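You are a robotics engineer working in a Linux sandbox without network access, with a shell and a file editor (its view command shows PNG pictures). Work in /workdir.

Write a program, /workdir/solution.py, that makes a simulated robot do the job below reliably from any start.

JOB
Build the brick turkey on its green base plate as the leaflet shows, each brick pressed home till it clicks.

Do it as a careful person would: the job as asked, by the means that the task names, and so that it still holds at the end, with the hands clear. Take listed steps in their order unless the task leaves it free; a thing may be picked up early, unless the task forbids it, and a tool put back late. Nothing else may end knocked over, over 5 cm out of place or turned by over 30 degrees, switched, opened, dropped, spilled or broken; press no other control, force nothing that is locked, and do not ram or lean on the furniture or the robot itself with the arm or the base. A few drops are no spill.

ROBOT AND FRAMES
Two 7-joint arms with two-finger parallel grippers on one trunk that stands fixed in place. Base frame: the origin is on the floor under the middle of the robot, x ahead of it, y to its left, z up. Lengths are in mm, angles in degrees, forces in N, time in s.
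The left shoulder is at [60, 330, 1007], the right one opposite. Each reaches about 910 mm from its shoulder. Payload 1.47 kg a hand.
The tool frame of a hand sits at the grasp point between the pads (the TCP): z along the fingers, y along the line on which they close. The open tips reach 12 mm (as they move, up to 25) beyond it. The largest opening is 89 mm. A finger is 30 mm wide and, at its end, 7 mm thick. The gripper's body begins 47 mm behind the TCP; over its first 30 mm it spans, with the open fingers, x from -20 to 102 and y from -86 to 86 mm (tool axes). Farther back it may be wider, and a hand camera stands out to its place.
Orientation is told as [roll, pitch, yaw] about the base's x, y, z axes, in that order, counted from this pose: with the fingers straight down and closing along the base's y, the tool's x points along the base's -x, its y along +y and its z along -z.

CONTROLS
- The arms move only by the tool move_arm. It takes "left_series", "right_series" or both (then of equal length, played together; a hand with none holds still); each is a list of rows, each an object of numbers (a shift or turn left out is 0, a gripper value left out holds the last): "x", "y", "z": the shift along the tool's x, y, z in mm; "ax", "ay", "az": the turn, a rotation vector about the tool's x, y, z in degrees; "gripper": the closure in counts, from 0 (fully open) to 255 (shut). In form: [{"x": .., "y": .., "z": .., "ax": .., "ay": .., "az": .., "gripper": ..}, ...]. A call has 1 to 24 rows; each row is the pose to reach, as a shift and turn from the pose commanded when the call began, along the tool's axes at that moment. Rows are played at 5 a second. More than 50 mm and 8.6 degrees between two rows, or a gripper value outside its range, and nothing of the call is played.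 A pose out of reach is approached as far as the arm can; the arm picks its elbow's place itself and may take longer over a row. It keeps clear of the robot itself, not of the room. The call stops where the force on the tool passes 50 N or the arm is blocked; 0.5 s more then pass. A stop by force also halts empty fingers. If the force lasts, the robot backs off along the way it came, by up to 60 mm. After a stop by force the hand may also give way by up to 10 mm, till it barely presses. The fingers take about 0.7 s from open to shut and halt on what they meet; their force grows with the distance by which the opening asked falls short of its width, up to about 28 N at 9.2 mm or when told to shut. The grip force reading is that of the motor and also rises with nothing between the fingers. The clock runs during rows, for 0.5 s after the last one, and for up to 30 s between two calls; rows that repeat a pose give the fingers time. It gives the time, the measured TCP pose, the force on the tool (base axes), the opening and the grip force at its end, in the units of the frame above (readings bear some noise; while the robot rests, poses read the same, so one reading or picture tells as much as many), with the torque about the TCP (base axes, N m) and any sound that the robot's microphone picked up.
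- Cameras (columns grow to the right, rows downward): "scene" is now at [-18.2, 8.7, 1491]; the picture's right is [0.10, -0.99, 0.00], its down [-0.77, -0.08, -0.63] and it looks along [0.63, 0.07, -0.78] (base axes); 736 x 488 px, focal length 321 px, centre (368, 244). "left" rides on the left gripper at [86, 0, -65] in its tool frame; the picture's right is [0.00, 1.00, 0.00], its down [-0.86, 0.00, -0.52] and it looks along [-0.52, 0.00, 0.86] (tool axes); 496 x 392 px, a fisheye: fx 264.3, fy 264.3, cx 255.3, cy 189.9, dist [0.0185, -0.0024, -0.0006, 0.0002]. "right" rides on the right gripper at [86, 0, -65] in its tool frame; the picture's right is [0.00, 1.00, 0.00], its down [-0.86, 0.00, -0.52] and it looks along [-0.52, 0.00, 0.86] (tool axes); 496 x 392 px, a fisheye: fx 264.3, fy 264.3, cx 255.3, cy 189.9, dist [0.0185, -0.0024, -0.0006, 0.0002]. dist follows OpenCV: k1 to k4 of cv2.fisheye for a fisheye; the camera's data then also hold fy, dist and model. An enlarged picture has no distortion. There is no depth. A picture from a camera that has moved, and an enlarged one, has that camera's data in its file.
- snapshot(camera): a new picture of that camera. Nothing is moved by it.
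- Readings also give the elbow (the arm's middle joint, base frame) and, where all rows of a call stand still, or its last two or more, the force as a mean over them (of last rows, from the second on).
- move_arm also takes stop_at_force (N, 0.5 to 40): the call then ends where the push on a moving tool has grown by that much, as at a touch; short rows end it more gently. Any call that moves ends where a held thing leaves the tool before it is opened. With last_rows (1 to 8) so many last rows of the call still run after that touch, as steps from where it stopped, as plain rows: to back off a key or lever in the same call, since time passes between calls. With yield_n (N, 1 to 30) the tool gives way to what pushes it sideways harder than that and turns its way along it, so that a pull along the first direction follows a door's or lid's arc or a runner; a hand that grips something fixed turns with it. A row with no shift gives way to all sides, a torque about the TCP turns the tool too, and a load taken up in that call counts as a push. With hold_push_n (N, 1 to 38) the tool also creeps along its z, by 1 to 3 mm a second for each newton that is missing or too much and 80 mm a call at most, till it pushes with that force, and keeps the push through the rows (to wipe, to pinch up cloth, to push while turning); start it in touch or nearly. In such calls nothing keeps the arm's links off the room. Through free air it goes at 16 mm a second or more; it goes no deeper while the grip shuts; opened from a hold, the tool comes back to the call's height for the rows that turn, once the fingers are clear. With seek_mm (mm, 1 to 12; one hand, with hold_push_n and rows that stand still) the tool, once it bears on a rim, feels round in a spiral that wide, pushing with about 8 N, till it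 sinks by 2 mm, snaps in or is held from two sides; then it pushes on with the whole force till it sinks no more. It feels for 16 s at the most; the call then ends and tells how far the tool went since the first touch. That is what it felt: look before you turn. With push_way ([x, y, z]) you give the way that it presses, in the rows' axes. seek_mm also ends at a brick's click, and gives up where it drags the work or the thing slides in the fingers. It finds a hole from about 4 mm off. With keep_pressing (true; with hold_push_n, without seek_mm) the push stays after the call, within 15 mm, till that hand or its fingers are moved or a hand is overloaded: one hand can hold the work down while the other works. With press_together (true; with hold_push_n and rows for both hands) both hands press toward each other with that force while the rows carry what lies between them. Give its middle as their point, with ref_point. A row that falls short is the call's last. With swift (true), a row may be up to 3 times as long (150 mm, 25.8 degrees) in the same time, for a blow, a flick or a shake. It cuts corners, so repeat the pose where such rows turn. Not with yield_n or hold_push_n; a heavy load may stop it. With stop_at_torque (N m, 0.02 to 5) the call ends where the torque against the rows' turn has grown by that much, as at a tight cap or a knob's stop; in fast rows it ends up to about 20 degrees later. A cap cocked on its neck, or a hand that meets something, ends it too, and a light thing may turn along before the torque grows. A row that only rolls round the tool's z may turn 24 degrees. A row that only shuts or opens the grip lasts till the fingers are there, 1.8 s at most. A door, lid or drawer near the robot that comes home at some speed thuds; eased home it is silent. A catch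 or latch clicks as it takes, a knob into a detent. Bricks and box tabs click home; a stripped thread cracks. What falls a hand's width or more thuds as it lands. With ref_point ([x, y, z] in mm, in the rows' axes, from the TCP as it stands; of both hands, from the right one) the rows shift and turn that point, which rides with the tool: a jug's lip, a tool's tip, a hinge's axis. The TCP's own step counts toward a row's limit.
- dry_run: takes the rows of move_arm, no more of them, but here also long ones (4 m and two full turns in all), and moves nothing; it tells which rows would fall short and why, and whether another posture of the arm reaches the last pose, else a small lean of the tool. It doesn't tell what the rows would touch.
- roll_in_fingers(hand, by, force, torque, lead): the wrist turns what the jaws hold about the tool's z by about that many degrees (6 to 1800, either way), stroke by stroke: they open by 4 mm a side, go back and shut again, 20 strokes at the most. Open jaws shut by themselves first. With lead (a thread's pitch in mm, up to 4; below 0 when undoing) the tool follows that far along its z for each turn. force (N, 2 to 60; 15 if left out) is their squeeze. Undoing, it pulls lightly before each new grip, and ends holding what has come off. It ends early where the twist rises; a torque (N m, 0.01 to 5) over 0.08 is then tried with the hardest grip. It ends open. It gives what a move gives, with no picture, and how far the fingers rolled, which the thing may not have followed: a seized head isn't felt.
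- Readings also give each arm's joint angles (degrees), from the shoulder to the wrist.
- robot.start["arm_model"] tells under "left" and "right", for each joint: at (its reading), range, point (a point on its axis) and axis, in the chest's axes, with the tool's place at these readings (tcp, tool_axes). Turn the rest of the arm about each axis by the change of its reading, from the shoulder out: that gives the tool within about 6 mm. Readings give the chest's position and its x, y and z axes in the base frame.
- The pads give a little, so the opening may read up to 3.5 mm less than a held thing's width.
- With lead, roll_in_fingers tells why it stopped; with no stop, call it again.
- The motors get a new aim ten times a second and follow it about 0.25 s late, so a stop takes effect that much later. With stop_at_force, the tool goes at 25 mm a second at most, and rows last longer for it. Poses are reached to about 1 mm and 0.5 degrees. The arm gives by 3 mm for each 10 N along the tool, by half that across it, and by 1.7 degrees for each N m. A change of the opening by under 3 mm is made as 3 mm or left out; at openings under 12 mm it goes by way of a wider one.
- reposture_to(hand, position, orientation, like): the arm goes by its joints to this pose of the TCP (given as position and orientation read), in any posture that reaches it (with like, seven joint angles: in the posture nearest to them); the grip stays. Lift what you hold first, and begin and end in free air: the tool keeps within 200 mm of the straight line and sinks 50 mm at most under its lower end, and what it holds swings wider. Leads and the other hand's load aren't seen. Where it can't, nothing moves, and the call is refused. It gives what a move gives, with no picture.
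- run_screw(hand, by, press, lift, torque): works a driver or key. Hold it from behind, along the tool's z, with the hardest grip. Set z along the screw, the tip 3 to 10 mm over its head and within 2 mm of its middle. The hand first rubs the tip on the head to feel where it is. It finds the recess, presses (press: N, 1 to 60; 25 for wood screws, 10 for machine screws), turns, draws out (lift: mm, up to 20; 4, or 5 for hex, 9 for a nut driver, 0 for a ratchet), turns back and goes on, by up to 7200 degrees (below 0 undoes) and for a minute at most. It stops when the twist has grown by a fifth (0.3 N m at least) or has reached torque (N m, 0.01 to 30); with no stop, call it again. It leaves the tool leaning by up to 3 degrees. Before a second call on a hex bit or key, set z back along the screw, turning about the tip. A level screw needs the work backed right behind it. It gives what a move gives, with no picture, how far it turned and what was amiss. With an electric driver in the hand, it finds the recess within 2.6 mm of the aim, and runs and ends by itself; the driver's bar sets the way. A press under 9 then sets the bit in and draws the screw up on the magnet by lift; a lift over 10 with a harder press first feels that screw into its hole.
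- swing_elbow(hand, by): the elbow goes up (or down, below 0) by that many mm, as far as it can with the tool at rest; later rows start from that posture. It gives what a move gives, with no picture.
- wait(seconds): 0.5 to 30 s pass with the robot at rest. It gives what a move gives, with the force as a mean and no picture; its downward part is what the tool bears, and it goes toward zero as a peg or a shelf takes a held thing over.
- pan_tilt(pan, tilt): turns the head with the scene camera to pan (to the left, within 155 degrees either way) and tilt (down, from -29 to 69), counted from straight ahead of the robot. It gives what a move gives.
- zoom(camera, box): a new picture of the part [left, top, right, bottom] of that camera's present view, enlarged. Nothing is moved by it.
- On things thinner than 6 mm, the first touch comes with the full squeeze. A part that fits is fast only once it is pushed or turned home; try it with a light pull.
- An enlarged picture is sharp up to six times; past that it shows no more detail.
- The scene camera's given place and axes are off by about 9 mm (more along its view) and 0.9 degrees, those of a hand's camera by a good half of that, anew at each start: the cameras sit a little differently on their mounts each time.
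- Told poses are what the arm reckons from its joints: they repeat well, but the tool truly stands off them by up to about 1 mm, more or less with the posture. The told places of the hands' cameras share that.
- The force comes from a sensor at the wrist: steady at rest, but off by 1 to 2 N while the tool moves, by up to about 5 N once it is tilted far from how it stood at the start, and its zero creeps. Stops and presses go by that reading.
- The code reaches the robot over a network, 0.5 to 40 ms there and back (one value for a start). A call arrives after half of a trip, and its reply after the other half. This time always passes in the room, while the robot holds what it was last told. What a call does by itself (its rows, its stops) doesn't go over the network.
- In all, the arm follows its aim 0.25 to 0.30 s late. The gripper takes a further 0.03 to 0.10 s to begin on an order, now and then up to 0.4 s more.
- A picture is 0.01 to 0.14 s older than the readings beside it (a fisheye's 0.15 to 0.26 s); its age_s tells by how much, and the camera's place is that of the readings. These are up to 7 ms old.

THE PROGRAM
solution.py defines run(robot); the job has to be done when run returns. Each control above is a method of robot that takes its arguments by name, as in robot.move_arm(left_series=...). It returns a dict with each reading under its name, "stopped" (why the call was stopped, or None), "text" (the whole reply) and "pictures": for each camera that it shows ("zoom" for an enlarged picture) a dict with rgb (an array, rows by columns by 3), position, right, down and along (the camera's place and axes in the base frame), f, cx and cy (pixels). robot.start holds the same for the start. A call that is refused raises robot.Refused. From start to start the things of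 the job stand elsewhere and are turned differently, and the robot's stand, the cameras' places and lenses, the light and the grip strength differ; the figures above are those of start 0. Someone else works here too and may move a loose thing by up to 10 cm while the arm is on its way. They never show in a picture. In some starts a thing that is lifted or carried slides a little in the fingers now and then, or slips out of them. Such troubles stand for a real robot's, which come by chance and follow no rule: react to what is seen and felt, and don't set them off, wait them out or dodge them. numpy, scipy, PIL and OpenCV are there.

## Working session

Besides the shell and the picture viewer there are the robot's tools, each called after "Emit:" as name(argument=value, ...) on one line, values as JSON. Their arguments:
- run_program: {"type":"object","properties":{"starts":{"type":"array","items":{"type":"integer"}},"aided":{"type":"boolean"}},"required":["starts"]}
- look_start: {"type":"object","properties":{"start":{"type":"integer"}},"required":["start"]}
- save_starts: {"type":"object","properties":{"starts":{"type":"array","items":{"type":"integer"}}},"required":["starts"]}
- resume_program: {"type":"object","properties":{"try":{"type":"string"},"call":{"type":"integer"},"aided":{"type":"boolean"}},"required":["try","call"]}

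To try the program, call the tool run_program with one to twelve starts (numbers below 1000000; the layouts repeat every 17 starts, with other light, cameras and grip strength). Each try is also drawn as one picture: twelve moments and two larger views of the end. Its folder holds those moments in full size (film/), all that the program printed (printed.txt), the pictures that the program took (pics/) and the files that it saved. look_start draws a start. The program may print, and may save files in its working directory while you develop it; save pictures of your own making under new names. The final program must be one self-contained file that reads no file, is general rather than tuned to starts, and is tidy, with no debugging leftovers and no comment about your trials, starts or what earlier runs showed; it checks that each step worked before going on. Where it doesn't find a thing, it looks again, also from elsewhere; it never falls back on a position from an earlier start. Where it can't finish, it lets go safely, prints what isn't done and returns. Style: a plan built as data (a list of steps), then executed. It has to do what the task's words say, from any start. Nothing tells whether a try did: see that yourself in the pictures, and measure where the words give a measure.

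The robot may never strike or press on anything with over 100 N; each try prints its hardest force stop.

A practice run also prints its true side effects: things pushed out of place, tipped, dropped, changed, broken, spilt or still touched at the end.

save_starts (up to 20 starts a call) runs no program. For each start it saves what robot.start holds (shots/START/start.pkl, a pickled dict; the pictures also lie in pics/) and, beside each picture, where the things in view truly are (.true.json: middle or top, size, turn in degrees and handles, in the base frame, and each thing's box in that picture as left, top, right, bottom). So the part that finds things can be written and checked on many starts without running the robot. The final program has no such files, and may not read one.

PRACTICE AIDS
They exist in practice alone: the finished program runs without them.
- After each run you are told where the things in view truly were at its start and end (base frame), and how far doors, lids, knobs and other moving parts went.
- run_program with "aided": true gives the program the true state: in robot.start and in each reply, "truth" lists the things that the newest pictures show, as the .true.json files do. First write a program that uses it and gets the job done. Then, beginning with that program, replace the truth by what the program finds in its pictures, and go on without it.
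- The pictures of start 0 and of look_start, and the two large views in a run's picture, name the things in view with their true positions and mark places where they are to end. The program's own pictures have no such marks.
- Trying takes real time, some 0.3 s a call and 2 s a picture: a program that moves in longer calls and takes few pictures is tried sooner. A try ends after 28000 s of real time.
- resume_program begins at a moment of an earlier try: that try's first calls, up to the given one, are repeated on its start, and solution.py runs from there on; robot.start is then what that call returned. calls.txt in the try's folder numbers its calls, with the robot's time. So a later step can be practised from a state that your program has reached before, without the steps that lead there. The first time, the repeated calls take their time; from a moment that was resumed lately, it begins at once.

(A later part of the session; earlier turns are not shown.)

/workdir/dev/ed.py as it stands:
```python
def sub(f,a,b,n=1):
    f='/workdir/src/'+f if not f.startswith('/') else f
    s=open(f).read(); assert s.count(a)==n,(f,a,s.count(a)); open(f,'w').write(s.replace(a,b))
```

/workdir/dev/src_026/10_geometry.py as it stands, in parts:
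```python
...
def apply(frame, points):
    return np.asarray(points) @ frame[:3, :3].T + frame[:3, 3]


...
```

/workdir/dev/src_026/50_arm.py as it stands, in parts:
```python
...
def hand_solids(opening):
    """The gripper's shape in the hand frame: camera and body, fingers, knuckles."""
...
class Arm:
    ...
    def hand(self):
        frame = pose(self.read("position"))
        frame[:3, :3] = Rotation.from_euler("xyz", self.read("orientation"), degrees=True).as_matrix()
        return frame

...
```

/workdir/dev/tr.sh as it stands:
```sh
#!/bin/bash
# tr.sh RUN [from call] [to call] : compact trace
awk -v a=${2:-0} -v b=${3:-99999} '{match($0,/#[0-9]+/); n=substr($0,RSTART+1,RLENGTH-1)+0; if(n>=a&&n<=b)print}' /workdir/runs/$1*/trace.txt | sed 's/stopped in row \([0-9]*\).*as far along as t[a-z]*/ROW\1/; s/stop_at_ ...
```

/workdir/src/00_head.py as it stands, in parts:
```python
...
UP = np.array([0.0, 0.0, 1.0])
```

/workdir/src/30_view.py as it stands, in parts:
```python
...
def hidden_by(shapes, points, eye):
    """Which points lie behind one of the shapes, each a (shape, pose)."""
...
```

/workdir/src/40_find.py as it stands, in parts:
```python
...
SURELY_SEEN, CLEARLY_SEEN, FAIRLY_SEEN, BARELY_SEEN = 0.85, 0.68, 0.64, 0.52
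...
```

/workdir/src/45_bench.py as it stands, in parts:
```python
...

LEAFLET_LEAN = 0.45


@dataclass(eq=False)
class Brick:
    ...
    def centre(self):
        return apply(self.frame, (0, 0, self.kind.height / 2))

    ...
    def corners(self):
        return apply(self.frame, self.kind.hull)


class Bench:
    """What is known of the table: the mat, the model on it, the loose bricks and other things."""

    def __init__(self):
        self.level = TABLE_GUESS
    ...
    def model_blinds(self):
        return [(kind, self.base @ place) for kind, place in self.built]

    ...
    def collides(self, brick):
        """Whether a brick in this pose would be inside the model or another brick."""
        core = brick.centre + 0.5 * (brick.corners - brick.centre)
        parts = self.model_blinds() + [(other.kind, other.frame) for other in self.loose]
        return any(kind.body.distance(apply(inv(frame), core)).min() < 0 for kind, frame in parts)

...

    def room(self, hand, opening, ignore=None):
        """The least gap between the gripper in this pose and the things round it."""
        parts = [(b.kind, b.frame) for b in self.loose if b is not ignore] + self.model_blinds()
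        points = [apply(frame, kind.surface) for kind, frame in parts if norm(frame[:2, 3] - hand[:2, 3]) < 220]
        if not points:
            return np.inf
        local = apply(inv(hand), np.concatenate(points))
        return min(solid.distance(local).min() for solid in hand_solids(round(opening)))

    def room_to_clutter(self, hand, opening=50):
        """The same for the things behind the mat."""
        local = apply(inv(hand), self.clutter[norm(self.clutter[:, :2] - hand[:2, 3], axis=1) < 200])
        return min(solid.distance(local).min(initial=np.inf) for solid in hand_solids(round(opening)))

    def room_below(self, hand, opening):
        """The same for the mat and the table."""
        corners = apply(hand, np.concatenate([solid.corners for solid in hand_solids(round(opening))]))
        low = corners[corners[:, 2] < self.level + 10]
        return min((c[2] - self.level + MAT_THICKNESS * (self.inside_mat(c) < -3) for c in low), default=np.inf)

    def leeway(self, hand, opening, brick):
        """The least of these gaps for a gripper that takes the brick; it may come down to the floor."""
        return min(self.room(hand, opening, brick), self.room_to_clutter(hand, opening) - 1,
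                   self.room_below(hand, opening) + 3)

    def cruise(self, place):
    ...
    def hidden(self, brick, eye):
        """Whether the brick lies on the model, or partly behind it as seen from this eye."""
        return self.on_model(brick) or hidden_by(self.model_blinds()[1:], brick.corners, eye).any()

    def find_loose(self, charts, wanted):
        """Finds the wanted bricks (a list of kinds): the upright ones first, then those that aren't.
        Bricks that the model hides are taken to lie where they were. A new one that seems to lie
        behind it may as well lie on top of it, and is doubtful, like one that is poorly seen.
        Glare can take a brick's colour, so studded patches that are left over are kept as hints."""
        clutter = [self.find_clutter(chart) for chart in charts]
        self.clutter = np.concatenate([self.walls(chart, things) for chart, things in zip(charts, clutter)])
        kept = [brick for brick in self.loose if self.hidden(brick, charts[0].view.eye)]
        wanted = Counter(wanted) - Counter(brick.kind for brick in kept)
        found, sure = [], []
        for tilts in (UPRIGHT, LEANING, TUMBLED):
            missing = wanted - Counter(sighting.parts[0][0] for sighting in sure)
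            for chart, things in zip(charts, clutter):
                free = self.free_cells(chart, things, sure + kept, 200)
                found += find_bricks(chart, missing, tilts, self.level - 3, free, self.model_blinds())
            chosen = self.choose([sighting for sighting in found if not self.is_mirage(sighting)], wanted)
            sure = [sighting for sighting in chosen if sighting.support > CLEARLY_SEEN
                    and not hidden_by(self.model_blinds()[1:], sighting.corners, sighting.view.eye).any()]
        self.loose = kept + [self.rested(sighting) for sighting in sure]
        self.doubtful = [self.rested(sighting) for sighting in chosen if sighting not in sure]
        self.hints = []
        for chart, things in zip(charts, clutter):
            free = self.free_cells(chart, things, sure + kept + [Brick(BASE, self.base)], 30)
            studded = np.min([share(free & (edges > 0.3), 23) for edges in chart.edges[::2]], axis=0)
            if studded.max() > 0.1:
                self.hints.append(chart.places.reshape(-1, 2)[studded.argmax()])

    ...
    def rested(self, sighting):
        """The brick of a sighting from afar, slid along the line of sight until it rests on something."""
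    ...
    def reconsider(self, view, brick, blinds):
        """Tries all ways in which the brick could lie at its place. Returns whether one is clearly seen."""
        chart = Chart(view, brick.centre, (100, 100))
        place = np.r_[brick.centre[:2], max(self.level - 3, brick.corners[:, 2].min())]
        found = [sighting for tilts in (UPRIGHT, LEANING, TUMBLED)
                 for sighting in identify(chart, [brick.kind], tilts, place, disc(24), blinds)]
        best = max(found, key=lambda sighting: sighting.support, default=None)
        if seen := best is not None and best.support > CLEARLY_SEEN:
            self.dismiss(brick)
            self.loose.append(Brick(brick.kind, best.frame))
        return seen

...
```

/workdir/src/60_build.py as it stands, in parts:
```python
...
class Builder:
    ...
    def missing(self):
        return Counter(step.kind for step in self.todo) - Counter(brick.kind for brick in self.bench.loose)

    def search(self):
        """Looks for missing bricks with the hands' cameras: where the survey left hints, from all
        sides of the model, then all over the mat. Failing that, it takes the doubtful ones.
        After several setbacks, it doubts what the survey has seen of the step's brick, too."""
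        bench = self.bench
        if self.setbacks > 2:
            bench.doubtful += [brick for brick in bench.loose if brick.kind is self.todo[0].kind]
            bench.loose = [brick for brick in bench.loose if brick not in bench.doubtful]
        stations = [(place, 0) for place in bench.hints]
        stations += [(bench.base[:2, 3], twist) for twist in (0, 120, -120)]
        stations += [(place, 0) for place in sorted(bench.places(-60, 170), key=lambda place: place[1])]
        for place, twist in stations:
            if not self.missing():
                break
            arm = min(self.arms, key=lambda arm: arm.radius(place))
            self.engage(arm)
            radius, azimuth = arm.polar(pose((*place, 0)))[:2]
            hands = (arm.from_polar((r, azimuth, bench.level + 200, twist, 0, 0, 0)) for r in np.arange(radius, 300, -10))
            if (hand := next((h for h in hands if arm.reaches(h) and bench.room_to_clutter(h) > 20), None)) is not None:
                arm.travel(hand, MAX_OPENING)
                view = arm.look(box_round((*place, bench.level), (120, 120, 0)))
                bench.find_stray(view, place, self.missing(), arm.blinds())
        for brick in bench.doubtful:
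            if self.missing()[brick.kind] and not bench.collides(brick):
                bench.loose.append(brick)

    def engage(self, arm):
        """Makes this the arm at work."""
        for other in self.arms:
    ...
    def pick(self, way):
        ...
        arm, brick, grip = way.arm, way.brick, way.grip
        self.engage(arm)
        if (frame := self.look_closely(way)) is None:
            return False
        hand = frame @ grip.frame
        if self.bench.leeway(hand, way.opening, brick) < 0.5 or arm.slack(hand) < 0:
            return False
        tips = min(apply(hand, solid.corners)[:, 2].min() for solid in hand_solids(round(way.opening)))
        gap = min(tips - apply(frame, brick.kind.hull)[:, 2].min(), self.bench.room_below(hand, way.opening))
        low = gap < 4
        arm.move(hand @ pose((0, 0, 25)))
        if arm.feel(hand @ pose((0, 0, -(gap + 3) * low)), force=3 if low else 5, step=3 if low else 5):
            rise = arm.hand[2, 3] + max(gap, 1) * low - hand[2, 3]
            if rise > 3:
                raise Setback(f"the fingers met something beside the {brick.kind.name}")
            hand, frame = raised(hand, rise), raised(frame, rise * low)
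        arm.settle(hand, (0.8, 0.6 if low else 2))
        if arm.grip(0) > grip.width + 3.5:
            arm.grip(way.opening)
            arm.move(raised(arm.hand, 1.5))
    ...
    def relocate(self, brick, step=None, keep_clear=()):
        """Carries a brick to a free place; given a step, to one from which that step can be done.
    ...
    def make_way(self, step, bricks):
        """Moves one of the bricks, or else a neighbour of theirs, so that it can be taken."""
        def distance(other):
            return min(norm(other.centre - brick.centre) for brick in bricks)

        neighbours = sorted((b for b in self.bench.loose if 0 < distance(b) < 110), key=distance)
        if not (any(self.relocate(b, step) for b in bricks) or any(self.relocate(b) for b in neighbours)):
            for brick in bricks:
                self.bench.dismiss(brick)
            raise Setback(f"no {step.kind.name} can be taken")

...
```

```bash
cd /workdir && W=200 dev/tr.sh 027_start53 256 345 | grep -v "loose "; W=200 dev/tr.sh 027_start52 66 76 | grep -E "orange 2x4 plate|truth|base"
```

```text
[429 #256] STRAY [591.99 -4.22] ['orange 2x4 plate'] last ('black round brick', '[514.5 95.1 748.6] yaw 57.5 tilt [ 0.2 -1.3]')
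[429 #256] truth orange two-by-four building plate [617.0, 22.0, 764.0] 147.0 0 [759.0, 769.0]
[433 #257] move r 16 [592.1, -4.8, 948.5] [0.2, 0.1, -28.0] F [-0.3, 0.1, -0.4] w 88.8 0.1 
[434 #259] STRAY [591.99 -4.22] ['orange 2x4 plate'] last ('orange 2x4 plate', '[616.8 22.5 759.3] yaw 147.1 tilt [ 0.7 -0.8]')
[434 #259] truth orange two-by-four building plate [617.0, 22.0, 764.0] 147.0 0 [759.0, 769.0]
[434 #259] do step 2 (orange 2x4 plate)
[434 #259] relocate step 2 (orange 2x4 plate)
[434 #259] pick
[434 #259] way right orange 2x4 plate [616.8 22.5 759.3] yaw 147.1 tilt [ 0.7 -0.8] cost 798 opening 43.4
[437 #260] move r 3 [622.3, 17.5, 832.6] [1.1, 0.2, -32.9] F [-0.3, -0.2, -0.4] w 43.2 0.1 
[438 #262] spot orange 2x4 plate 1 ('0.93 0.97', [-0.0, -0.0, -0.3, -0.8, 0.7, -0.1], '[616.8 22.4 758.9] yaw 147.1 tilt [-0.2 -0.1]')
[439 #263] move r 1 [622.9, 18.9, 813.2] [0.0, 0.6, -32.9] F [-0.3, -0.2, 0.0] w 43.2 0.1 
[442 #264] move r 6 {'stop': 5} [622.2, 19.7, 786.5] [0.0, 0.6, -32.9] F [-0.1, 0.0, 0.1] w 43.2 0.1 
[443 #265] move r 2 [622.7, 18.8, 787.6] [0.0, 0.6, -32.9] F [0.0, 0.0, 0.2] w 43.2 0.0 
[444 #266] move r 1 [623.3, 19.2, 790.4] [0.2, 0.5, -32.9] F [-0.2, -0.1, 3.5] w 25.6 28.2 
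[445 #267] move r 1 [622.5, 19.3, 787.5] [0.2, 0.5, -32.9] F [-0.3, 0.0, 0.2] w 42.9 0.1 
[445 #267] SETBACK in pick the fingers didn't close on the orange 2x4 plate
[445 #267] empty
[446 #268] move r 1 [621.7, 18.2, 829.1] [0.0, 0.6, -32.9] F [-0.3, 0.1, -0.5] w 42.9 0.0 
[446 #268] survey
[450 #269] move r 20 [307.9, -494.9, 986.9] [0.3, -0.1, -112.2] F [0.2, 0.0, 0.0] w 42.9 0.1 
[451 #270] move r 2 [260.4, -500.9, 1000.5] [-0.3, -0.3, -120.1] F [0.1, -0.4, 0.1] w 42.9 0.1 
[453 #273] spot green base plate 1 ('0.77 0.87', [1.0, 0.6, -0.9, 0.0, -0.1, 0.1], '[593. -3.7 748.3] yaw 147.3 tilt [0.1 0.1]')
[453 #276] base [593. -3.7 748.3] yaw 147.3 tilt [0.1 0.1] level 748.25 hints [] doubt []
[453 #276] truth orange two-by-four building plate [617.0, 21.0, 764.0] 141.0 0 [759.0, 769.0]
[464 #277] move r 20 [592.2, -2.7, 948.0] [0.1, 0.1, -148.5] F [0.2, -0.1, 0.4] w 88.3 0.1 
[466 #279] STRAY [592.96 -3.65] ['orange 2x4 plate'] last ('black round brick', '[514.4 95.2 748.7] yaw 58.3 tilt [ 0.8 -1.6]')
[466 #279] truth orange two-by-four building plate [617.0, 21.0, 764.0] 141.0 0 [759.0, 769.0]
[469 #280] move r 15 [592.9, -4.1, 948.4] [0.2, 0.1, -28.7] F [-0.5, -0.3, 0.2] w 88.8 0.0 
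[470 #282] STRAY [592.96 -3.65] ['orange 2x4 plate'] last ('orange 2x4 plate', '[617.6 21.5 758. ] yaw 140.9 tilt [ 0.7 -1.9]')
[470 #282] truth orange two-by-four building plate [617.0, 21.0, 764.0] 141.0 0 [759.0, 769.0]
[470 #282] do step 2 (orange 2x4 plate)
[470 #282] relocate step 2 (orange 2x4 plate)
[470 #282] pick
[470 #282] way right orange 2x4 plate [617.6 21.5 758. ] yaw 140.9 tilt [ 0.7 -1.9] cost 833 opening 75.4
[475 #283] move r 15 [617.0, 21.1, 826.5] [1.1, -0.2, -128.9] F [-0.2, 0.0, 0.5] w 75.5 0.0 
[476 #285] spot orange 2x4 plate 1 ('0.91 0.95', [-0.3, 0.4, 0.8, -0.8, 2.1, 0.0], '[617.3 21.9 758.8] yaw 140.9 tilt [-0.1 0.2]')
[477 #286] move r 1 [617.6, 23.5, 807.3] [0.0, -1.7, -128.8] F [-0.3, 0.0, 0.3] w 75.5 0.0 
[479 #287] move r 5 {'stop': 5} [617.8, 22.7, 782.2] [0.0, -1.7, -128.9] F [-0.4, 0.2, 0.4] w 75.5 0.1 
[480 #288] move r 1 [618.0, 22.8, 782.6] [0.1, -1.6, -128.9] F [-0.2, 0.1, 0.5] w 63.7 28.6 
[480 #288] held [ 0.4 -0.1 -23.7] yaw -90.1 tilt [-0.1 1.6] [14.8, 54.7, 28.0, 70.8, -26.3, 62.3, -5.7]
[480 #288] set_down
[483 #289] move r 10 [468.6, -95.4, 792.0] [0.1, -1.6, -128.8] F [-0.5, 0.2, 0.5] w 63.7 28.1 
[485 #290] move r 9 {'stop': 3} [469.1, -95.2, 772.2] [0.1, -1.6, -128.8] F [-0.4, 0.2, 1.0] w 63.7 27.8 stopped in row 9 ( 
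[486 #291] move r 1 [469.1, -95.2, 772.1] [0.1, -1.6, -128.8] F [-0.3, 0.2, 0.3] w 73.6 0.1 
[487 #292] move r 2 [468.4, -95.0, 817.0] [0.1, -1.6, -128.8] F [-0.3, -0.5, 0.4] w 73.6 0.1 
[487 #292] pick
[487 #292] way right orange 2x4 plate [468.4 -96. 748.5] yaw 141.1 tilt [-0. 0.] cost 222 opening 43.4
[491 #293] move r 16 [467.7, -96.4, 819.2] [0.0, -0.4, 141.1] F [0.0, -0.1, 0.3] w 43.5 0.1 
[492 #295] spot orange 2x4 plate 1 ('0.90 0.97', [0.0, 0.6, -0.4, 0.4, -0.1, 0.2], '[468.5 -95.4 748.1] yaw 141.2 tilt [ 0.4 -0.1]')
[492 #296] move r 1 [469.3, -95.3, 799.8] [0.3, 0.0, 141.1] F [-0.1, 0.2, 0.3] w 43.5 0.0 
[496 #297] move r 11 {'stop': 3} [469.2, -94.9, 771.9] [0.1, 0.0, 141.2] F [-0.4, -0.2, 1.0] w 43.5 0.1 stopped in row 11 
[496 #298] move r 2 [468.3, -95.5, 774.2] [0.1, 0.1, 141.1] F [-0.4, 0.0, 0.3] w 43.5 0.0 
[498 #299] move r 1 [468.3, -95.4, 774.3] [0.1, 0.1, 141.1] F [-0.3, 0.1, 0.5] w 31.7 28.4 
[498 #299] held [ -0.2 -0.1 -26.1] yaw 0.2 tilt [-0.1 -0.1] [7.8, 20.4, 21.8, 128.0, -13.7, 33.8, 78.6]
[498 #299] attach step 2 (orange 2x4 plate)
[501 #300] move r 10 [610.8, 22.6, 800.1] [0.1, 0.0, 146.9] F [-0.1, 0.1, 0.2] w 31.7 28.4 
[502 #302] spot orange 2x4 plate 1 ('0.87 0.92', [0.5, 0.6, -0.4, 0.1, 0.1, -0.1], '[611.5 23.1 773.6] yaw 147.0 tilt [0.2 0.2]')
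[502 #302] spot green base plate 1 ('0.88 0.96', [1.1, 0.5, -0.3, -0.0, -0.0, -0.1], '[594.1 -3.1 748. ] yaw 147.2 tilt [0.1 0.1]')
[502 #302] in hand [ -0.5 -0.9 -26.3] yaw 0.1 tilt [-0.1 -0.1] rel [-0.51 0.53 19.23 -0.01 -0.09 -0.2 ]
[504 #303] move r 1 [610.7, 22.4, 794.8] [0.1, 0.0, 146.9] F [-0.1, 0.1, 0.4] w 31.7 27.9 
[505 #304] move r 2 {'stop': 5.0} [611.0, 23.0, 786.8] [0.1, 0.1, 146.9] F [0.0, 0.1, 0.2] w 31.7 27.8 
[506 #305] move r 2 [610.4, 23.5, 786.8] [0.1, 0.0, 147.3] F [-0.2, 0.1, 0.3] w 31.7 27.6 
[506 #305] settled [ 0.24 -0.07 6.03 -0.01 -0.09 0.2 ]
[507 #306] move r 7 {'stop': 2.5} [610.5, 23.6, 784.4] [0.1, 0.0, 147.4] F [-0.2, 0.3, 0.7] w 31.7 28.6 stopped in row 4 ( 
[507 #306] TOUCH [ 0.21 -0.21 3.63 -0.01 -0.09 0.3 ]
[511 #307] move r 20 {'stop': 28.0} [610.7, 23.4, 783.5] [-0.3, 0.3, 147.3] F [-0.5, 0.0, 1.4] w 31.7 28.0 stopped in row 17 
[511 #307] PRESSED step 2 (orange 2x4 plate) grip click False [-0.21 -0.33 2.74 -0.41 0.21 0.2 ]
[513 #308] move r 1 [611.0, 22.5, 783.7] [-0.4, 0.3, 147.3] F [-0.2, -0.1, 0.3] w 39.7 0.0 
[513 #309] move r 1 [611.4, 21.5, 823.2] [-0.3, 0.3, 147.4] F [-0.8, -0.2, 0.1] w 39.7 0.0 
[513 #309] drive_home step 2 (orange 2x4 plate)
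[514 #311] spot orange 2x4 plate 1 ('0.89 0.98', [0.3, -0.2, 3.3, 0.2, -0.2, 0.2], '[611.7 23.6 757.7] yaw 147.4 tilt [ 0.2 -0.2]')
[514 #311] spot green base plate 1 ('0.89 0.92', [0.2, -0.1, -0.0, 0.1, 0.0, 0.2], '[594.3 -3.3 748. ] yaw 147.4 tilt [0.1 0. ]')
[514 #311] measured [-0.19 0.03 3.26 -0.24 0.12 -0.04]
[515 #312] move r 1 [612.2, 23.1, 817.4] [-0.1, -0.1, 147.4] F [-0.2, 0.0, 0.4] w 39.7 0.0 
[517 #313] move r 1 [612.2, 23.0, 817.3] [-0.1, -0.1, 147.4] F [-0.2, -0.3, 0.3] w 0.0 22.4 
[518 #314] move r 1 [612.4, 23.6, 797.6] [-0.1, -0.1, 147.4] F [-0.4, 0.0, 0.5] w 0.0 22.7 
[518 #315] move r 2 [611.7, 23.3, 797.0] [-0.1, -0.1, 147.4] F [-0.2, 0.0, 0.5] w 0.0 22.9 
[520 #316] move r 9 {'stop': 3} [611.7, 23.3, 792.1] [-0.1, -0.1, 147.4] F [-0.2, 0.1, 0.8] w 0.0 22.4 stopped in row 5 ( 
[524 #317] move r 20 {'stop': 28.0} [611.2, 23.1, 789.5] [-0.3, 0.3, 147.3] F [-0.5, -0.4, 2.5] w 0.0 22.8 stopped in row 18 
[524 #317] PRESSED step 2 (orange 2x4 plate) tips click False 
[525 #318] move r 1 [610.0, 23.2, 815.4] [0.1, -0.2, 147.3] F [0.0, 0.1, -0.2] w 0.0 22.6 
[526 #319] move r 1 [611.9, 22.0, 824.9] [-0.3, 0.3, 147.3] F [-0.1, 0.1, 0.2] w 40.0 0.1 
[527 #321] spot orange 2x4 plate 1 ('0.91 0.97', [-0.8, -0.7, 0.6, -0.6, 0.4, -0.0], '[610.7 23. 755.1] yaw 147.4 tilt [-0.5 0.4]')
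[527 #321] spot green base plate 1 ('0.88 0.93', [-1.0, -0.5, 0.0, 0.1, -0.0, -0.0], '[593.4 -3.8 748.1] yaw 147.4 tilt [ 0.1 -0. ]')
[527 #321] measured [-0.18 0.04 0.57 0.66 -0.03 -0.02]
[528 #322] move r 1 [610.9, 23.3, 818.1] [-0.3, 0.3, 147.3] F [0.0, -0.3, 0.5] w 40.0 0.0 
[530 #323] move r 1 [611.8, 23.4, 819.4] [-0.3, 0.3, 147.5] F [-0.1, -0.1, 0.5] w 0.0 22.9 
[530 #324] move r 1 [612.0, 23.0, 798.8] [0.2, 0.3, 147.4] F [-0.3, -0.1, 0.6] w 0.0 23.3 
[531 #325] move r 2 [610.4, 23.2, 798.2] [0.2, 0.3, 147.5] F [-0.2, -0.4, 0.3] w 0.0 23.0 
[533 #326] move r 10 {'stop': 3} [610.9, 23.6, 789.6] [0.2, 0.3, 147.5] F [0.2, 0.2, 0.8] w 0.0 22.6 stopped in row 7 ( 
[537 #327] move r 20 {'stop': 32.199999999999996} [611.2, 23.7, 789.4] [-0.3, 0.2, 147.5] F [-0.3, -0.8, 3.1] w 0.0 22.7 stopped in row 16 {'heard': 'click'}
[537 #327] PRESSED step 2 (orange 2x4 plate) tips click True 
[538 #328] move r 1 [610.9, 24.2, 816.7] [-0.1, -0.1, 147.4] F [0.1, 0.1, 0.7] w 0.0 22.9 
[538 #328] home True [21.0, 46.8, 17.1, 75.4, -14.3, 59.7, 72.8]
[538 #328] do step 3 (brown 2x4 brick)
[538 #328] pick
[538 #328] way right brown 2x4 brick [ 412.9 -189.7 748.4] yaw 98.7 tilt [ 0.1 -0.6] cost 91 opening 75.4
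[541 #329] move r 11 [412.2, -188.8, 820.5] [-0.2, 0.8, -171.0] F [-0.1, -0.2, 0.5] w 75.5 0.1 
[542 #331] spot brown 2x4 brick 1 ('0.91 0.96', [-0.1, 1.4, -0.2, 0.1, 0.9, -0.1], '[ 412.9 -188.3 748.3] yaw 98.6 tilt [0.3 0.3]')
[543 #332] move r 1 [413.7, -187.5, 800.9] [0.2, -0.2, -171.0] F [0.0, -0.1, 0.6] w 76.0 0.0 
[544 #333] move r 6 {'stop': 5} [413.1, -188.0, 775.3] [0.2, -0.2, -171.0] F [0.0, -0.2, 0.4] w 75.5 0.1 
[546 #334] move r 1 [413.2, -187.9, 775.4] [0.1, -0.1, -171.0] F [-0.1, -0.1, 0.6] w 64.0 27.3 
[546 #334] held [ 0.3 0.4 -27.2] yaw -90.2 tilt [-0.1 0.1] [-3.4, 6.4, 24.5, 147.4, -6.0, 27.1, 17.4]
[546 #334] attach step 3 (brown 2x4 brick)
[550 #335] move r 12 [592.1, -5.8, 806.7] [0.2, -0.3, -122.5] F [-0.2, -0.2, 0.3] w 64.0 27.6 
[551 #337] spot brown 2x4 brick 1 ('0.85 0.78', [-0.5, -0.3, -0.1, 0.2, 0.2, 0.6], '[591.7 -6.7 779.4] yaw 147.9 tilt [-0.1 0.2]')
[551 #337] spot green base plate 2 ('0.89 0.97', [-0.1, 0.5, 0.1, -0.2, 0.2, 0.1], '[593.2 -3.3 748.2] yaw 147.5 tilt [-0.2 0.2]')
[551 #337] in hand [ 0. -0.4 -27.3] yaw -89.4 tilt [-0.1 0.1] rel [-0.69 3.78 24.87 0.18 0.1 0.66]
[553 #338] move r 1 [592.6, -4.9, 802.0] [0.2, -0.3, -123.0] F [0.0, -0.4, 0.5] w 64.0 28.0 
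[554 #339] move r 3 {'stop': 5.0} [592.0, -5.0, 787.7] [0.2, -0.3, -123.0] F [-0.3, -0.2, 0.5] w 64.0 27.8 
[555 #340] move r 2 [594.3, -3.0, 788.1] [0.0, 0.0, -123.4] F [0.0, -0.4, 1.8] w 64.0 27.3 
[556 #341] move r 2 [593.9, -3.5, 788.4] [-0.1, 0.1, -123.5] F [0.2, -0.3, 1.0] w 64.0 27.8 
[557 #342] move r 2 [593.7, -3.5, 788.2] [-0.1, 0.1, -123.4] F [-0.1, 0.1, 0.5] w 64.0 27.8 
[557 #342] settled [-0.04 -0.02 6.37 -0.22 -0.2 -0.24]
[558 #343] move r 7 {'stop': 2.5} [593.7, -3.5, 785.5] [-0.1, 0.1, -123.4] F [0.1, -0.2, 0.5] w 64.0 27.6 stopped in row 4 ( 
[558 #343] TOUCH [-0.04 -0.02 3.67 -0.22 -0.2 -0.24]
[562 #344] move r 20 {'stop': 28.0} [594.1, -3.5, 779.8] [0.2, 0.7, -123.2] F [-0.7, -0.2, 1.9] w 63.7 27.8 stopped in row 20 
[562 #344] PRESSED step 3 (brown 2x4 brick) grip click False [-0.52 -0.52 -2.03 -0.82 0.11 -0.04]
[564 #345] move r 1 [594.6, -4.0, 779.3] [0.2, 0.5, -123.2] F [-0.5, -0.1, 0.4] w 71.5 0.1 
[124 #66] DROPPED step 2 (orange 2x4 plate)
[129 #70] spot green base plate 1 ('0.75 0.91', [-1.7, 0.9, -0.1, 0.1, -0.0, 0.0], '[602.6 6.4 747.7] yaw 91.1 tilt [ 0.1 -0. ]')
[129 #73] base [602.6 6.4 747.7] yaw 91.1 tilt [ 0.1 -0. ] level 747.75 hints [array([485.12, 140.22])] doubt []
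[129 #73] loose orange 2x4 plate [583.5 38.8 748.1] yaw 93.1 tilt [ 0.2 -1.1]
[129 #73] truth orange two-by-four building plate [576.0, 37.0, 764.0] 93.0 0 [759.0, 769.0]
[149 #76] truth orange two-by-four building plate [576.0, 37.0, 764.0] 93.0 0 [759.0, 769.0]
[149 #76] do step 2 (orange 2x4 plate)
[149 #76] relocate step 2 (orange 2x4 plate)
[149 #76] SETBACK in do no orange 2x4 plate can be taken
```

```bash
cd /workdir && cat dev/mock.py dev/t_r.py dev/t_sur3.py dev/ed.py dev/mkresume.py
```

```text
# kinematic mock: perfect vision, simple contact. usage: mock.py start[:seed] ...
from lib import *
import time,traceback,copy
ENV=pickle.load(open('/workdir/dev/env.pkl','rb')); V=int(os.environ.get('V',0))
class World:
    Refused=RuntimeError
    def __init__(w,s,seed):
        e=ENV[s]; w.start=Fake(s).start; w.r={k:copy.deepcopy(v) for k,v in w.start.items() if k!='pictures'}
        w.rng=np.random.default_rng(seed); w.seed=seed
        b=w.b=Bench(); b.mat,b.clutter,b.level=e['mat'],e['clutter'],748.0
        b.base=e['things'][0][1].copy(); b.place_model(b.base); b.loose=[Brick(KN[n],f.copy()) for n,f in e['things'][1:]]
        for k in b.loose:
            if seed: k.frame=k.frame@pose(yaw=w.rng.uniform(0,360))
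            ins=b.inside_mat(k.centre); k.frame[2,3]=748 if ins>-4 else 740
            g=np.array([b.inside_mat(k.centre+d)-b.inside_mat(k.centre-d) for d in np.eye(3)]); g/=norm(g)+1e-9
            if ins<=-4:
                for t in range(0,40):
                    f=pose(tilt=np.cross(g,UP)*t)@pose(yaw=yaw_of(k.frame)); f[:3,3]=k.frame[:3,3]; f[2,3]+=740-apply(f,k.kind.hull)[:,2].min()
                    if all(p[2]>747.8 or b.inside_mat(p)<0 for p in apply(f,k.kind.surface)): k.frame=f; break
        if seed%2:
            for k in w.rng.choice(b.loose,2,replace=False):
                if b.inside_mat(k.centre)>0: k.frame=resting(k.kind,np.r_[k.centre[:2],748],w.rng.uniform(0,360),TUMBLED[w.rng.integers(9)] if k.kind.height>10 else (0,0,0))
        w.held={}; w.notes=Counter(); w.clock=0; w.n=0
    def hand(w,s):
        f=pose(w.r[s+'_position']); f[:3,:3]=Rotation.from_euler('xyz',w.r[s+'_orientation'],degrees=True).as_matrix(); return f
    def put(w,s,f):
        w.r[s+'_position']=f[:3,3].tolist(); w.r[s+'_orientation']=Rotation.from_matrix(f[:3,:3]).as_euler('xyz',degrees=True).tolist()
        a=w.arms[s]; w.r[s+'_joint angles']=[0,0,0,0,0,0,a.sign*a.polar(f)[3]]
        if s in w.held: w.held[s][0].frame=f@w.held[s][1]
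    def touching(w,s,f,force):
        b=w.b; op=w.r[s+'_width']
        if f[2,3]>1000: return None
        if s in w.held:
            k,rel=w.held[s]; fr=f@rel; c=apply(fr,k.kind.hull)
            if c[:,2].min()<748-0.2 and b.inside_mat(fr[:3,3])>0 or c[:,2].min()<739.5: return 'brick on floor'
            if len(b.built)<=len(PLAN):
                o=(inv(b.base@PLAN[len(b.built)-1].place)@fr)[:3,3]
                if norm(o[:2])<1.4 and o[2]<(0.1 if force>12 else 3.1): return 'seat'
            pts=apply(fr,k.kind.surface)
            for kk,ff in [(x.kind,x.frame) for x in b.loose]+b.model_blinds():
                if norm(ff[:3,3]-fr[:3,3])<120 and kk.body.distance(apply(inv(ff),pts)).min()<-0.4: return 'brick hits '+kk.name
        if b.room_below(f,op)<0: return 'floor'
        if b.room(f,op)<-0.3: return 'things'
        if b.room_to_clutter(f,op)<0: return 'clutter'
    def reply(w,stopped=None,**k): w.n+=1; return dict(copy.deepcopy(w.r),stopped=stopped,**k)
    def move_arm(w,left_series=None,right_series=None,stop_at_force=None,hold_push_n=None):
        s='left' if left_series else 'right'; rows=left_series or right_series; f0=cur=w.hand(s); assert len(rows)<=24; b=w.b
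        prev=np.zeros(6); w.clock+=.5+.2*len(rows)
        for r in rows:
            c=np.array([r[k] for k in ('x','y','z','ax','ay','az')]); d=difference(nudged(I4,c),nudged(I4,prev)); prev=c
            if norm(d[:3])>50 or norm(d[3:])>8.6: w.notes['ROW TOO LONG']+=1
            goal=f0@TOOL_AXES@nudged(I4,c)@TOOL_AXES
            if w.arms[s].slack(goal)<0: w.notes['out of reach '+TAG[0]]+=1; V and print('   OUT',s,w.arms[s].polar(goal).round(),w.arms[s].slack(goal))
            if abs(w.arms[s].polar(goal)[3])>172: w.notes['twist '+TAG[0]]+=1
            if 'gripper' in r:
                op=89*(1-r['gripper']/255); old=w.r[s+'_width']
                if s in w.held:
                    if op>old+1:
                        k=w.held.pop(s)[0]; w.r[s+'_width']=op
                        if k.kind is not None and not getattr(k,'on',0):
                            t=tilt_of(k.frame)
                            if t>3 and not b.on_model(k):
                                c=k.corners; pv=c[c[:,2].argmin()]; d=k.centre-pv; d[2]=0; axs=np.cross(UP,k.frame[:3,2]); axs/=norm(axs); sg=np.sign(np.cross(UP,d)@axs)
                                tt=(np.ceil(t/90) if sg>0 else np.floor(t/90))*90; k.frame=nudged(k.frame,np.r_[0,0,0,axs*(tt-t)])
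                                ax=np.argmax(abs(k.frame[2,:3])); v=k.frame[:3,ax]*np.sign(k.frame[2,ax]); rv=np.cross(v,UP); rv=rv/norm(rv)*np.degrees(np.arcsin(min(1,norm(rv)))) if norm(rv)>1e-6 else rv
                                k.frame=nudged(k.frame,np.r_[0,0,0,rv]); k.frame[2,3]+=748-k.corners[:,2].min(); w.notes['tipped']+=1
                            b.loose.append(k)
                else:
                    w.r[s+'_width']=op
                    for k in b.loose:
                        p=apply(inv(cur),apply(k.frame,k.kind.surface)); p=p[(abs(p[:,0])<15)&(p[:,2]>-tip_length(30)+1)&(abs(p[:,1])<old/2+1)]
                        if len(p) and np.ptp(p[:,1])>op and op<old:
                            k.frame=cur@pose((0,-(p[:,1].max()+p[:,1].min())/2,0))@inv(cur)@k.frame
                            b.loose.remove(k); w.held[s]=(k,inv(cur)@k.frame); w.r[s+'_width']=np.ptp(p[:,1]); break
            if hold_push_n:
                b.base=pose((*(goal-cur)[:2,3],0))@b.base; cur=goal; w.put(s,cur); continue
            for f in line(cur,goal,0.5 if stop_at_force else 15):
                t=w.touching(s,f,stop_at_force or 0)
                if t and stop_at_force and f[2,3]<cur[2,3]:
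                    heard=None
                    if stop_at_force>12 and s in w.held:
                        k=w.held[s][0]; st=PLAN[len(b.built)-1]; o=(inv(b.base@st.place)@k.frame)[:3,3]
                        if norm(o[:2])<1.4 and o[2]<3.3: k.on=1; b.built.append((st.kind,st.place)); heard='click'; k.kind=k.kind
                    if V: print('   stop',TAG[0],t,heard or '')
                    return w.reply('force',heard=heard)
                if t and not stop_at_force and t not in('seat',) and not (f[2,3]>cur[2,3]+.1 and TAG[0] in('attach','pick','set_down','calib','near')): w.notes[f'HIT {t} in {TAG[0]}']+=1; V and print('   HIT',t,f[:3,3].round(1),w.r[s+'_width'],b.room_below(f,w.r[s+'_width']))
                cur=f; w.put(s,cur)
        return w.reply()
    def wait(w,seconds): return w.reply()
class Seen:
    def __init__(s,f): s.frame=f; s.support=1
    def steadied(s,*a): return s.frame
def spot(view,parts,guesses,radius,spread,blinds=()):
    if parts[0][0] is BASE: fs=[W.b.base@pose(yaw=t) for t in ((0,180) if len(parts)==1 else (0,))]
    else: fs=[f for k in W.b.loose+[h[0] for h in W.held.values()] if k.kind is parts[0][0] for f in symmetries(k)]
    fs=[f for f in fs if norm((f-guesses[0])[:2,3])<radius+3]
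    return Seen(min(fs,key=lambda f:norm(difference(f,guesses[0]))).copy()) if fs else None
def calibrate(s,f,*a): return I4,s[-1].frame,0
Arm.look=lambda s,p:None
import lib; lib.spot=spot; lib.calibrate=calibrate
def survey(s):
    for a in s.arms: a.park()
    b=s.bench; b.mat,b.clutter,b.level=W.b.mat,W.b.clutter,748.; b.place_model(W.b.base.copy()); W.b.base=b.base.copy()
    if any(a.calibrated for a in s.arms): s.scene_correction=I4
    b.loose=[Brick(k.kind,k.frame.copy()) for k in W.b.loose]; W.notes['survey']+=1
Builder.survey=survey
TAG=['']
def tagged(name,t):
    f=getattr(Builder,name)
    def g(s,*a,**k):
        old=TAG[0]; TAG[0]=t
        if V: print(t,[str(x) if isinstance(x,Step) else x.kind.name if isinstance(x,Brick) else (x.arm.side,x.brick.kind.name,round(x.cost),x.arm.polar(x.frame@x.grip.frame).round().tolist()) for x in a if isinstance(x,(Step,Brick,Way))])
        if t=='set_down': W.notes[t]+=1
        if t=='near': k0=W.b.base.copy()
        try: return f(s,*a,**k)
        finally:
            TAG[0]=old
            if t=='near':
                if len(W.b.built)==1: W.b.base=s.bench.base.copy()
                if norm((k0-W.b.base)[:3,3])>1: W.notes['drag']+=int(norm((k0-W.b.base)[:3,3]))
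    setattr(Builder,name,g)
for n,t in (('pick','pick'),('attach','attach'),('set_down','set_down'),('bring_near','near'),('calibrate_hand','calib'),('survey','survey')): tagged(n,t)
for a in sys.argv[1:] or map(str,ENV):
    s,seed=(map(int,(a+':0').split(':')[:2])); W=World(s,seed); B=Builder(W); W.arms={x.side:x for x in B.arms}; t=time.time()
    print(a,end=' ')
    try: B.build(PLAN)
    except Exception: print(traceback.format_exc()[-500:])
    print('    ',len(W.b.built)-1,dict(W.notes),'clock',round(W.clock),'cpu',round(time.time()-t),flush=True)
from lib import *
import time
B=Builder(Fake(22)); b=B.bench; b.level=748.4; b.base=pose((509,-34.6,748.4),6.1); b.built=built(15); b.mat=np.array([[400,-400],[700,-400],[700,400],[400,400]],np.float32)
def test(br,label):
    b.loose=[br]; t=time.time(); W=list(B.ways_to_move(br))
    print(label,apply(inv(b.base),br.centre).round(),len(B.ways(PLAN[-1],[br])),len(W),[(w.arm.side[0],round(w.cost),round(tilt_of(w.frame@w.grip.frame))) for w in W[:3]],round(time.time()-t,1))
test(Brick(BLACK_ROUND,pose((481.9,-69,761.5),6.6,(4.3,-12.4,0))),'seen')
test(Brick(BLACK_ROUND,pose((481.9,-69,760),6.6,(4.3,-12.4,0))),'low')
for x,y,z in ((-48,-32,10.5),(-48,0,10.5),(0,-32,17),(-30,-34,17),(-48,30,10.5),(0,66,0),(-82,30,0),(0,-66,0)):
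    test(Brick(BLACK_ROUND,b.base@pose((x,y,z))),'up')
from lib import *
import time,re
ALL=[s.kind for s in PLAN]
for run in sys.argv[1:]:
    ns=scene_pics(run); P=[pic(run,n) for n in ns[5:11]]
    b=Bench(); near=b.find_mat(View(P[0])); sg=b.find_model(View(P[1]),near); b.level=b.base[2,3]
    c=np.r_[b.mat.mean(0),b.level]; charts=[Chart(View(p),c+[20,y,8],(260,260)) for p,y in zip(P[3:],(-360,0,360))]
    _ch=b.choose; keep={}
    def choose(f,w): r=_ch(f,w); keep['r']=r; return r
    b.choose=choose; t=time.time(); b.find_loose(charts,ALL)
    print(run,len(b.loose),round(time.time()-t,1),[(g.parts[0][0].name[:12],round(float(g.support),2),round(tilt_of(g.frame))) for g in keep['r'] if g.support<.72 or tilt_of(g.frame)>25],[(h.round().tolist(),round(b.inside_mat(h))) for h in b.hints],flush=True)
def sub(f,a,b,n=1):
    f='/workdir/src/'+f if not f.startswith('/') else f
    s=open(f).read(); assert s.count(a)==n,(f,a,s.count(a)); open(f,'w').write(s.replace(a,b))
# mkresume.py RUN CALL 'code' -> dev/x_resume.py ; code runs with b (Builder), arm, step
from lib import *
L=logs(sys.argv[1]); n=int(sys.argv[2]); last=[l for l in L if l['n']<=n+2][-1]
corr={l['side']:l['corr'].tolist() for l in L}
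open('/workdir/dev/x_resume.py','w').write(f'''

def _run(robot):
    robot.start.update(robot.wait(seconds=0.5))
    robot.start['pictures']={{c: robot.snapshot(camera=c)['pictures'][c] for c in ('scene','left','right')}}
    b=Builder(robot); bench=b.bench; corr={corr}
    for a in b.arms:
        if a.side in corr: a.correction,a.calibrated=np.array(corr[a.side]),True
        a.parked=a.side!={last['side']!r}
    arm=[a for a in b.arms if not a.parked][0]
    bench.base=np.array({last['base'].tolist()}); bench.level=bench.base[2,3]
    bench.built+=[(s.kind,s.place) for s in PLAN[:{last['nbuilt']-1}]]; b.todo=PLAN[{last['nbuilt']-1}:]; step=b.todo[0] if b.todo else None
    bench.mat=np.array([[450,-400],[730,-400],[730,400],[450,400]],np.float32); STATE.update(step=step,b=b)
'''+''.join('    '+l+'\n' for l in sys.argv[3].split('\n')))
```

```bash
cd /workdir/dev && cat > /tmp/e1.py <<'EOF'
from ed import sub
sub('45_bench.py','''    def room(self, hand, opening, ignore=None):
        """The least gap between the gripper in this pose and the things round it."""
        parts = [(b.kind, b.frame) for b in self.loose if b is not ignore] + self.model_blinds()
        points = [apply(frame, kind.surface) for kind, frame in parts if norm(frame[:2, 3] - hand[:2, 3]) < 220]
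        if not points:
            return np.inf
        local = apply(inv(hand), np.concatenate(points))
        return min(solid.distance(local).min() for solid in hand_solids(round(opening)))
''','''    def room(self, hand, opening, ignore=None, floor=0.0):
        """The least gap between the gripper in this pose and the things round it. What lies below
        the floor's height may be touched."""
        parts = [(b.kind, b.frame) for b in self.loose if b is not ignore] + self.model_blinds()
        points = [apply(frame, kind.surface) for kind, frame in parts if norm(frame[:2, 3] - hand[:2, 3]) < 220]
        if not points:
            return np.inf
        points = np.concatenate(points)
        local = apply(inv(hand), points - np.outer(points[:, 2] < floor, TOUCH_DEPTH * UP))
        return min(solid.distance(local).min() for solid in hand_solids(round(opening)))
''')
sub('45_bench.py','''        """The least of these gaps for a gripper that takes the brick; it may come down to the floor."""
        return min(self.room(hand, opening, brick), self.room_to_clutter(hand, opening) - 1,
                   self.room_below(hand, opening) + 3)
''','''        """The least of these gaps for a gripper that takes the brick, and may touch what that lies on."""
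        return min(self.room(hand, opening, brick, brick.bottom + 1), self.room_to_clutter(hand, opening) - 1,
                   self.room_below(hand, opening) + TOUCH_DEPTH)
''')
sub('45_bench.py','''LEAFLET_LEAN = 0.45
''','''LEAFLET_LEAN = 0.45
TOUCH_DEPTH = 3.0
''')
sub('45_bench.py','''        return apply(self.frame, self.kind.hull)

''','''        return apply(self.frame, self.kind.hull)

    @property
    def bottom(self):
        return self.corners[:, 2].min()

''')
sub('45_bench.py','''            sure = [sighting for sighting in chosen if sighting.support > CLEARLY_SEEN
                    and not hidden_by(self.model_blinds()[1:], sighting.corners, sighting.view.eye).any()]
''','''            sure = [sighting for sighting in chosen if sighting.support > CLEARLY_SEEN
                    and not self.hidden(self.rested(sighting), sighting.view.eye)]
''')
sub('45_bench.py','''A new one that seems to lie
        behind it may as well lie on top of it, and is doubtful, like one that is poorly seen.''','''A new one that seems to lie
        beside or behind it may as well lie on top of it, and is doubtful, like one that is poorly seen.''')
sub('45_bench.py','''max(self.level - 3, brick.corners[:, 2].min())''','''max(self.level - 3, brick.bottom)''')
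sub('60_build.py','''        if not (any(self.relocate(b, step) for b in bricks) or any(self.relocate(b) for b in neighbours)):
''','''        if not (any(self.relocate(b, step) for b in bricks)
                or any(self.relocate(b, keep_clear=[brick.centre[:2] for brick in bricks]) for b in neighbours)):
''')
sub('60_build.py','''            if self.missing()[brick.kind] and not bench.collides(brick):
                bench.loose.append(brick)
''','''            if self.missing()[brick.kind] and not bench.collides(brick):
                bench.loose.append(brick)
        if self.missing():
            bench.mirages.clear()
''')
sub('60_build.py','''        gap = min(tips - apply(frame, brick.kind.hull)[:, 2].min(), self.bench.room_below(hand, way.opening))''',
'''        gap = min(tips - brick.bottom, self.bench.room_below(hand, way.opening))''')
sub('60_build.py','''-(gap + 3) * low''','''-(gap + TOUCH_DEPTH) * low''')
EOF
python3 /tmp/e1.py || PYTHONPATH=. python3 /tmp/e1.py; cat lib.py | head -60
```

```text
import glob,pickle,sys,os
exec(''.join(open(f).read() for f in sorted(glob.glob('/workdir/src/*.py'))))
sys.path.insert(0,'/workdir/dev')
from mont import mont
NAMES={'green base plate':BASE,'orange two-by-four building plate':ORANGE_PLATE,'orange two-by-four brick':ORANGE_4,'brown two-by-four brick':BROWN_4,'brown two-by-two brick':BROWN_2,'red two-by-three brick':RED_3,'red two-by-two brick':RED_2,'yellow two-by-four brick':YELLOW_4,'yellow two-by-two sloped brick':YELLOW_SLOPE,'yellow two-by-three building plate':YELLOW_PLATE,'black round brick':BLACK_ROUND}
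I4=np.eye(4); np.set_printoptions(suppress=True,linewidth=160)
def true_pose(t):
    k=NAMES[t['name']]; return k,pose(np.array(t['centre'])-[0,0,(k.height+STUD_H)/2] if t['tilt'] else [*t['centre'][:2],t['foot_top_z'][0]],t['yaw'])
def draw(view,items,z=2,img=None):
    im=cv2.resize(view.rgb[:,:,::-1].clip(0,255).astype(np.uint8),None,fx=z,fy=z,interpolation=cv2.INTER_CUBIC) if img is None else img
    for o,f in items:
        for p in view.project(apply(f,o.points)):
            cv2.circle(im,tuple(np.round(((p+.5)*z-.5)*16).astype(int)),12,(255,255,0),-1,cv2.LINE_AA,4)
    return im
def load(s): return pickle.load(open(glob.glob(f'/workdir/runs/01[12]_start{s}/log.pkl')[0],'rb'))
def survey_set(s):
    L=load(s)
    if isinstance(L,dict): return L['full'],L['pics'],L['truth']
    return L[0]['pic'],[l['pic'] for l in L if l['tag']=='survey'],L[0]['truth']
import json
def pic(run,n):
    d=glob.glob(f'/workdir/runs/{run}*')[0]; f=glob.glob(f'{d}/pics/{n:03d}_*.png')[0]
    j=json.load(open(f[:-4]+'.json')); j={k:(np.array(v) if isinstance(v,list) else v) for k,v in j.items()}
    j['rgb']=cv2.imread(f)[:,:,::-1].copy(); return j
def logs(run): return pickle.load(open(glob.glob(f'/workdir/runs/{run}*')[0]+'/log.pkl','rb'))
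def view_of(l):
    t=l['told']; return View(dict(right=t[:3,0],down=t[:3,1],along=t[:3,2],position=t[:3,3],f=l['f'],cx=l['c'][0]+.5,cy=l['c'][1]+.5,rgb=l['rgb']),l['corr'])
KN={k.name:k for k in NAMES.values()}
def built(n): return [(BASE,I4)]+[(s.kind,s.place) for s in PLAN[:n-1]]
def blinds_of(l): return [(s,l['hand']) for s in hand_solids(round(l['width']))[2:]]
def wire(im,v,solid,f,z=2,col=(0,0,255)):
    h=cv2.convexHull(((v.project(apply(f,solid.corners))+.5)*z).clip(-4000,4000).astype(np.int32)); cv2.polylines(im,[h],True,col,1)
class Fake:
    Refused=RuntimeError
    def __init__(s,start): s.start=pickle.load(open(f'/workdir/shots/{start%17}/start.pkl','rb'))
def scene_pics(run):
    out=[]
    for f in sorted(glob.glob(glob.glob(f'/workdir/runs/{run}*')[0]+'/pics/*_zoom.json')):
        if json.load(open(f))['position'][2]>1400: out.append(int(os.path.basename(f)[:-10]))
    return outTraceback (most recent call last):
  File "/tmp/e1.py", line 1, in <module>
    from ed import sub
ModuleNotFoundError: No module named 'ed'
```

```bash
cd /workdir/dev && grep -n "TOUCH_DEPTH" ../src/*.py | head; nproc; (python3 mock.py 0 3:1 4:3 & python3 mock.py 5:1 6 7:3 & python3 mock.py 8:1 10:3 & python3 mock.py 11:1 15:1 & wait) 2>&1 | tail -30; python3 t_sur3.py 026_start36 026_start37 026_start38 026_start39 026_start40 026_start41 026_start42 026_start43 2>&1 | cut -c1-200
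```

```text
../src/45_bench.py:6:TOUCH_DEPTH = 3.0
../src/45_bench.py:76:        local = apply(inv(hand), points - np.outer(points[:, 2] < floor, TOUCH_DEPTH * UP))
../src/45_bench.py:93:                   self.room_below(hand, opening) + TOUCH_DEPTH)
../src/60_build.py:247:        if arm.feel(hand @ pose((0, 0, -(gap + TOUCH_DEPTH) * low)), force=3 if low else 5, step=3 if low else 5):
2
5:1 The turkey is built.
     15 {'survey': 4, 'set_down': 2, 'tipped': 2} clock 417 cpu 18
0 The turkey is built.
     15 {'twist ': 1, 'survey': 2, 'set_down': 2, 'drag': 69} clock 428 cpu 21
8:1 The turkey is built.
     15 {'survey': 4, 'drag': 98, 'set_down': 3, 'HIT brick hits red 2x3 brick in set_down': 6, 'tipped': 2} clock 460 cpu 22
11:1 The turkey is built.
     15 {'twist ': 1, 'survey': 4, 'set_down': 3, 'drag': 91, 'tipped': 2} clock 464 cpu 22
6 The turkey is built.
     15 {'twist ': 1, 'survey': 2} clock 363 cpu 16
3:1 The turkey is built.
     15 {'survey': 4, 'set_down': 2, 'tipped': 2} clock 421 cpu 19
10:3 The turkey is built.
     15 {'survey': 4, 'set_down': 3, 'tipped': 2} clock 427 cpu 20
7:3 The turkey is built.
     15 {'survey': 4, 'set_down': 3, 'tipped': 2} clock 433 cpu 17
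4:3 The turkey is built.
     15 {'survey': 4, 'set_down': 4, 'drag': 70, 'tipped': 2} clock 488 cpu 16
15:1 The turkey is built.
     15 {'twist ': 1, 'survey': 4, 'set_down': 10, 'tipped': 2, 'drag': 128} clock 561 cpu 36
026_start36 15 7.4 [] []
026_start37 15 10.6 [] []
026_start38 15 10.0 [] []
026_start39 15 14.2 [('orange 2x4 p', 0.7, 2)] []
026_start40 15 8.2 [] []
026_start41 15 8.4 [] []
026_start42 15 8.4 [] []
026_start43 15 8.0 [] [([397.0, -258.0], -4)]
```

```bash
cd /workdir/dev && V=1 python3 mock.py 8:1 2>&1 | grep -B8 -A4 HIT | cut -c1-200 | head -50
```

```text
   stop set_down brick on floor 
pick [('left', 'red 2x3 brick', 162, [496.0, -10.0, 780.0, 5.0, 0.0, 0.0, 0.0])]
attach ['step 4 (red 2x3 brick)']
   stop attach seat 
   stop attach seat click
near []
pick [('right', 'brown 2x4 brick', 413, [634.0, 48.0, 804.0, 97.0, -16.0, -23.0, 0.0])]
set_down []
   HIT brick hits red 2x3 brick [520.7  94.5 844.9] 31.400000000000034 inf
   HIT brick hits red 2x3 brick [528.4  82.8 844.9] 31.400000000000034 inf
   HIT brick hits red 2x3 brick [536.1  71.1 844.9] 31.400000000000034 inf
   HIT brick hits red 2x3 brick [543.2  59.1 844.9] 31.400000000000034 inf
   HIT brick hits red 2x3 brick [550.3  47.2 844.9] 31.400000000000034 inf
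   HIT brick hits red 2x3 brick [556.8  35.  844.9] 31.400000000000034 inf
   stop set_down brick on floor 
survey []
pick [('right', 'brown 2x4 brick', 356, [597.0, 13.0, 776.0, -48.0, 0.0, -0.0, -0.0])]
attach ['step 5 (brown 2x4 brick)']
--
   stop attach seat 
   stop attach seat click
near []
pick [('left', 'black round brick', 176, [618.0, -39.0, 780.0, -65.0, 0.0, 0.0, -0.0])]
attach ['step 11 (black round brick)']
   stop attach seat 
   stop attach seat click
The turkey is built.
     15 {'survey': 4, 'drag': 98, 'set_down': 3, 'HIT brick hits red 2x3 brick in set_down': 6, 'tipped': 2} clock 460 cpu 11
```

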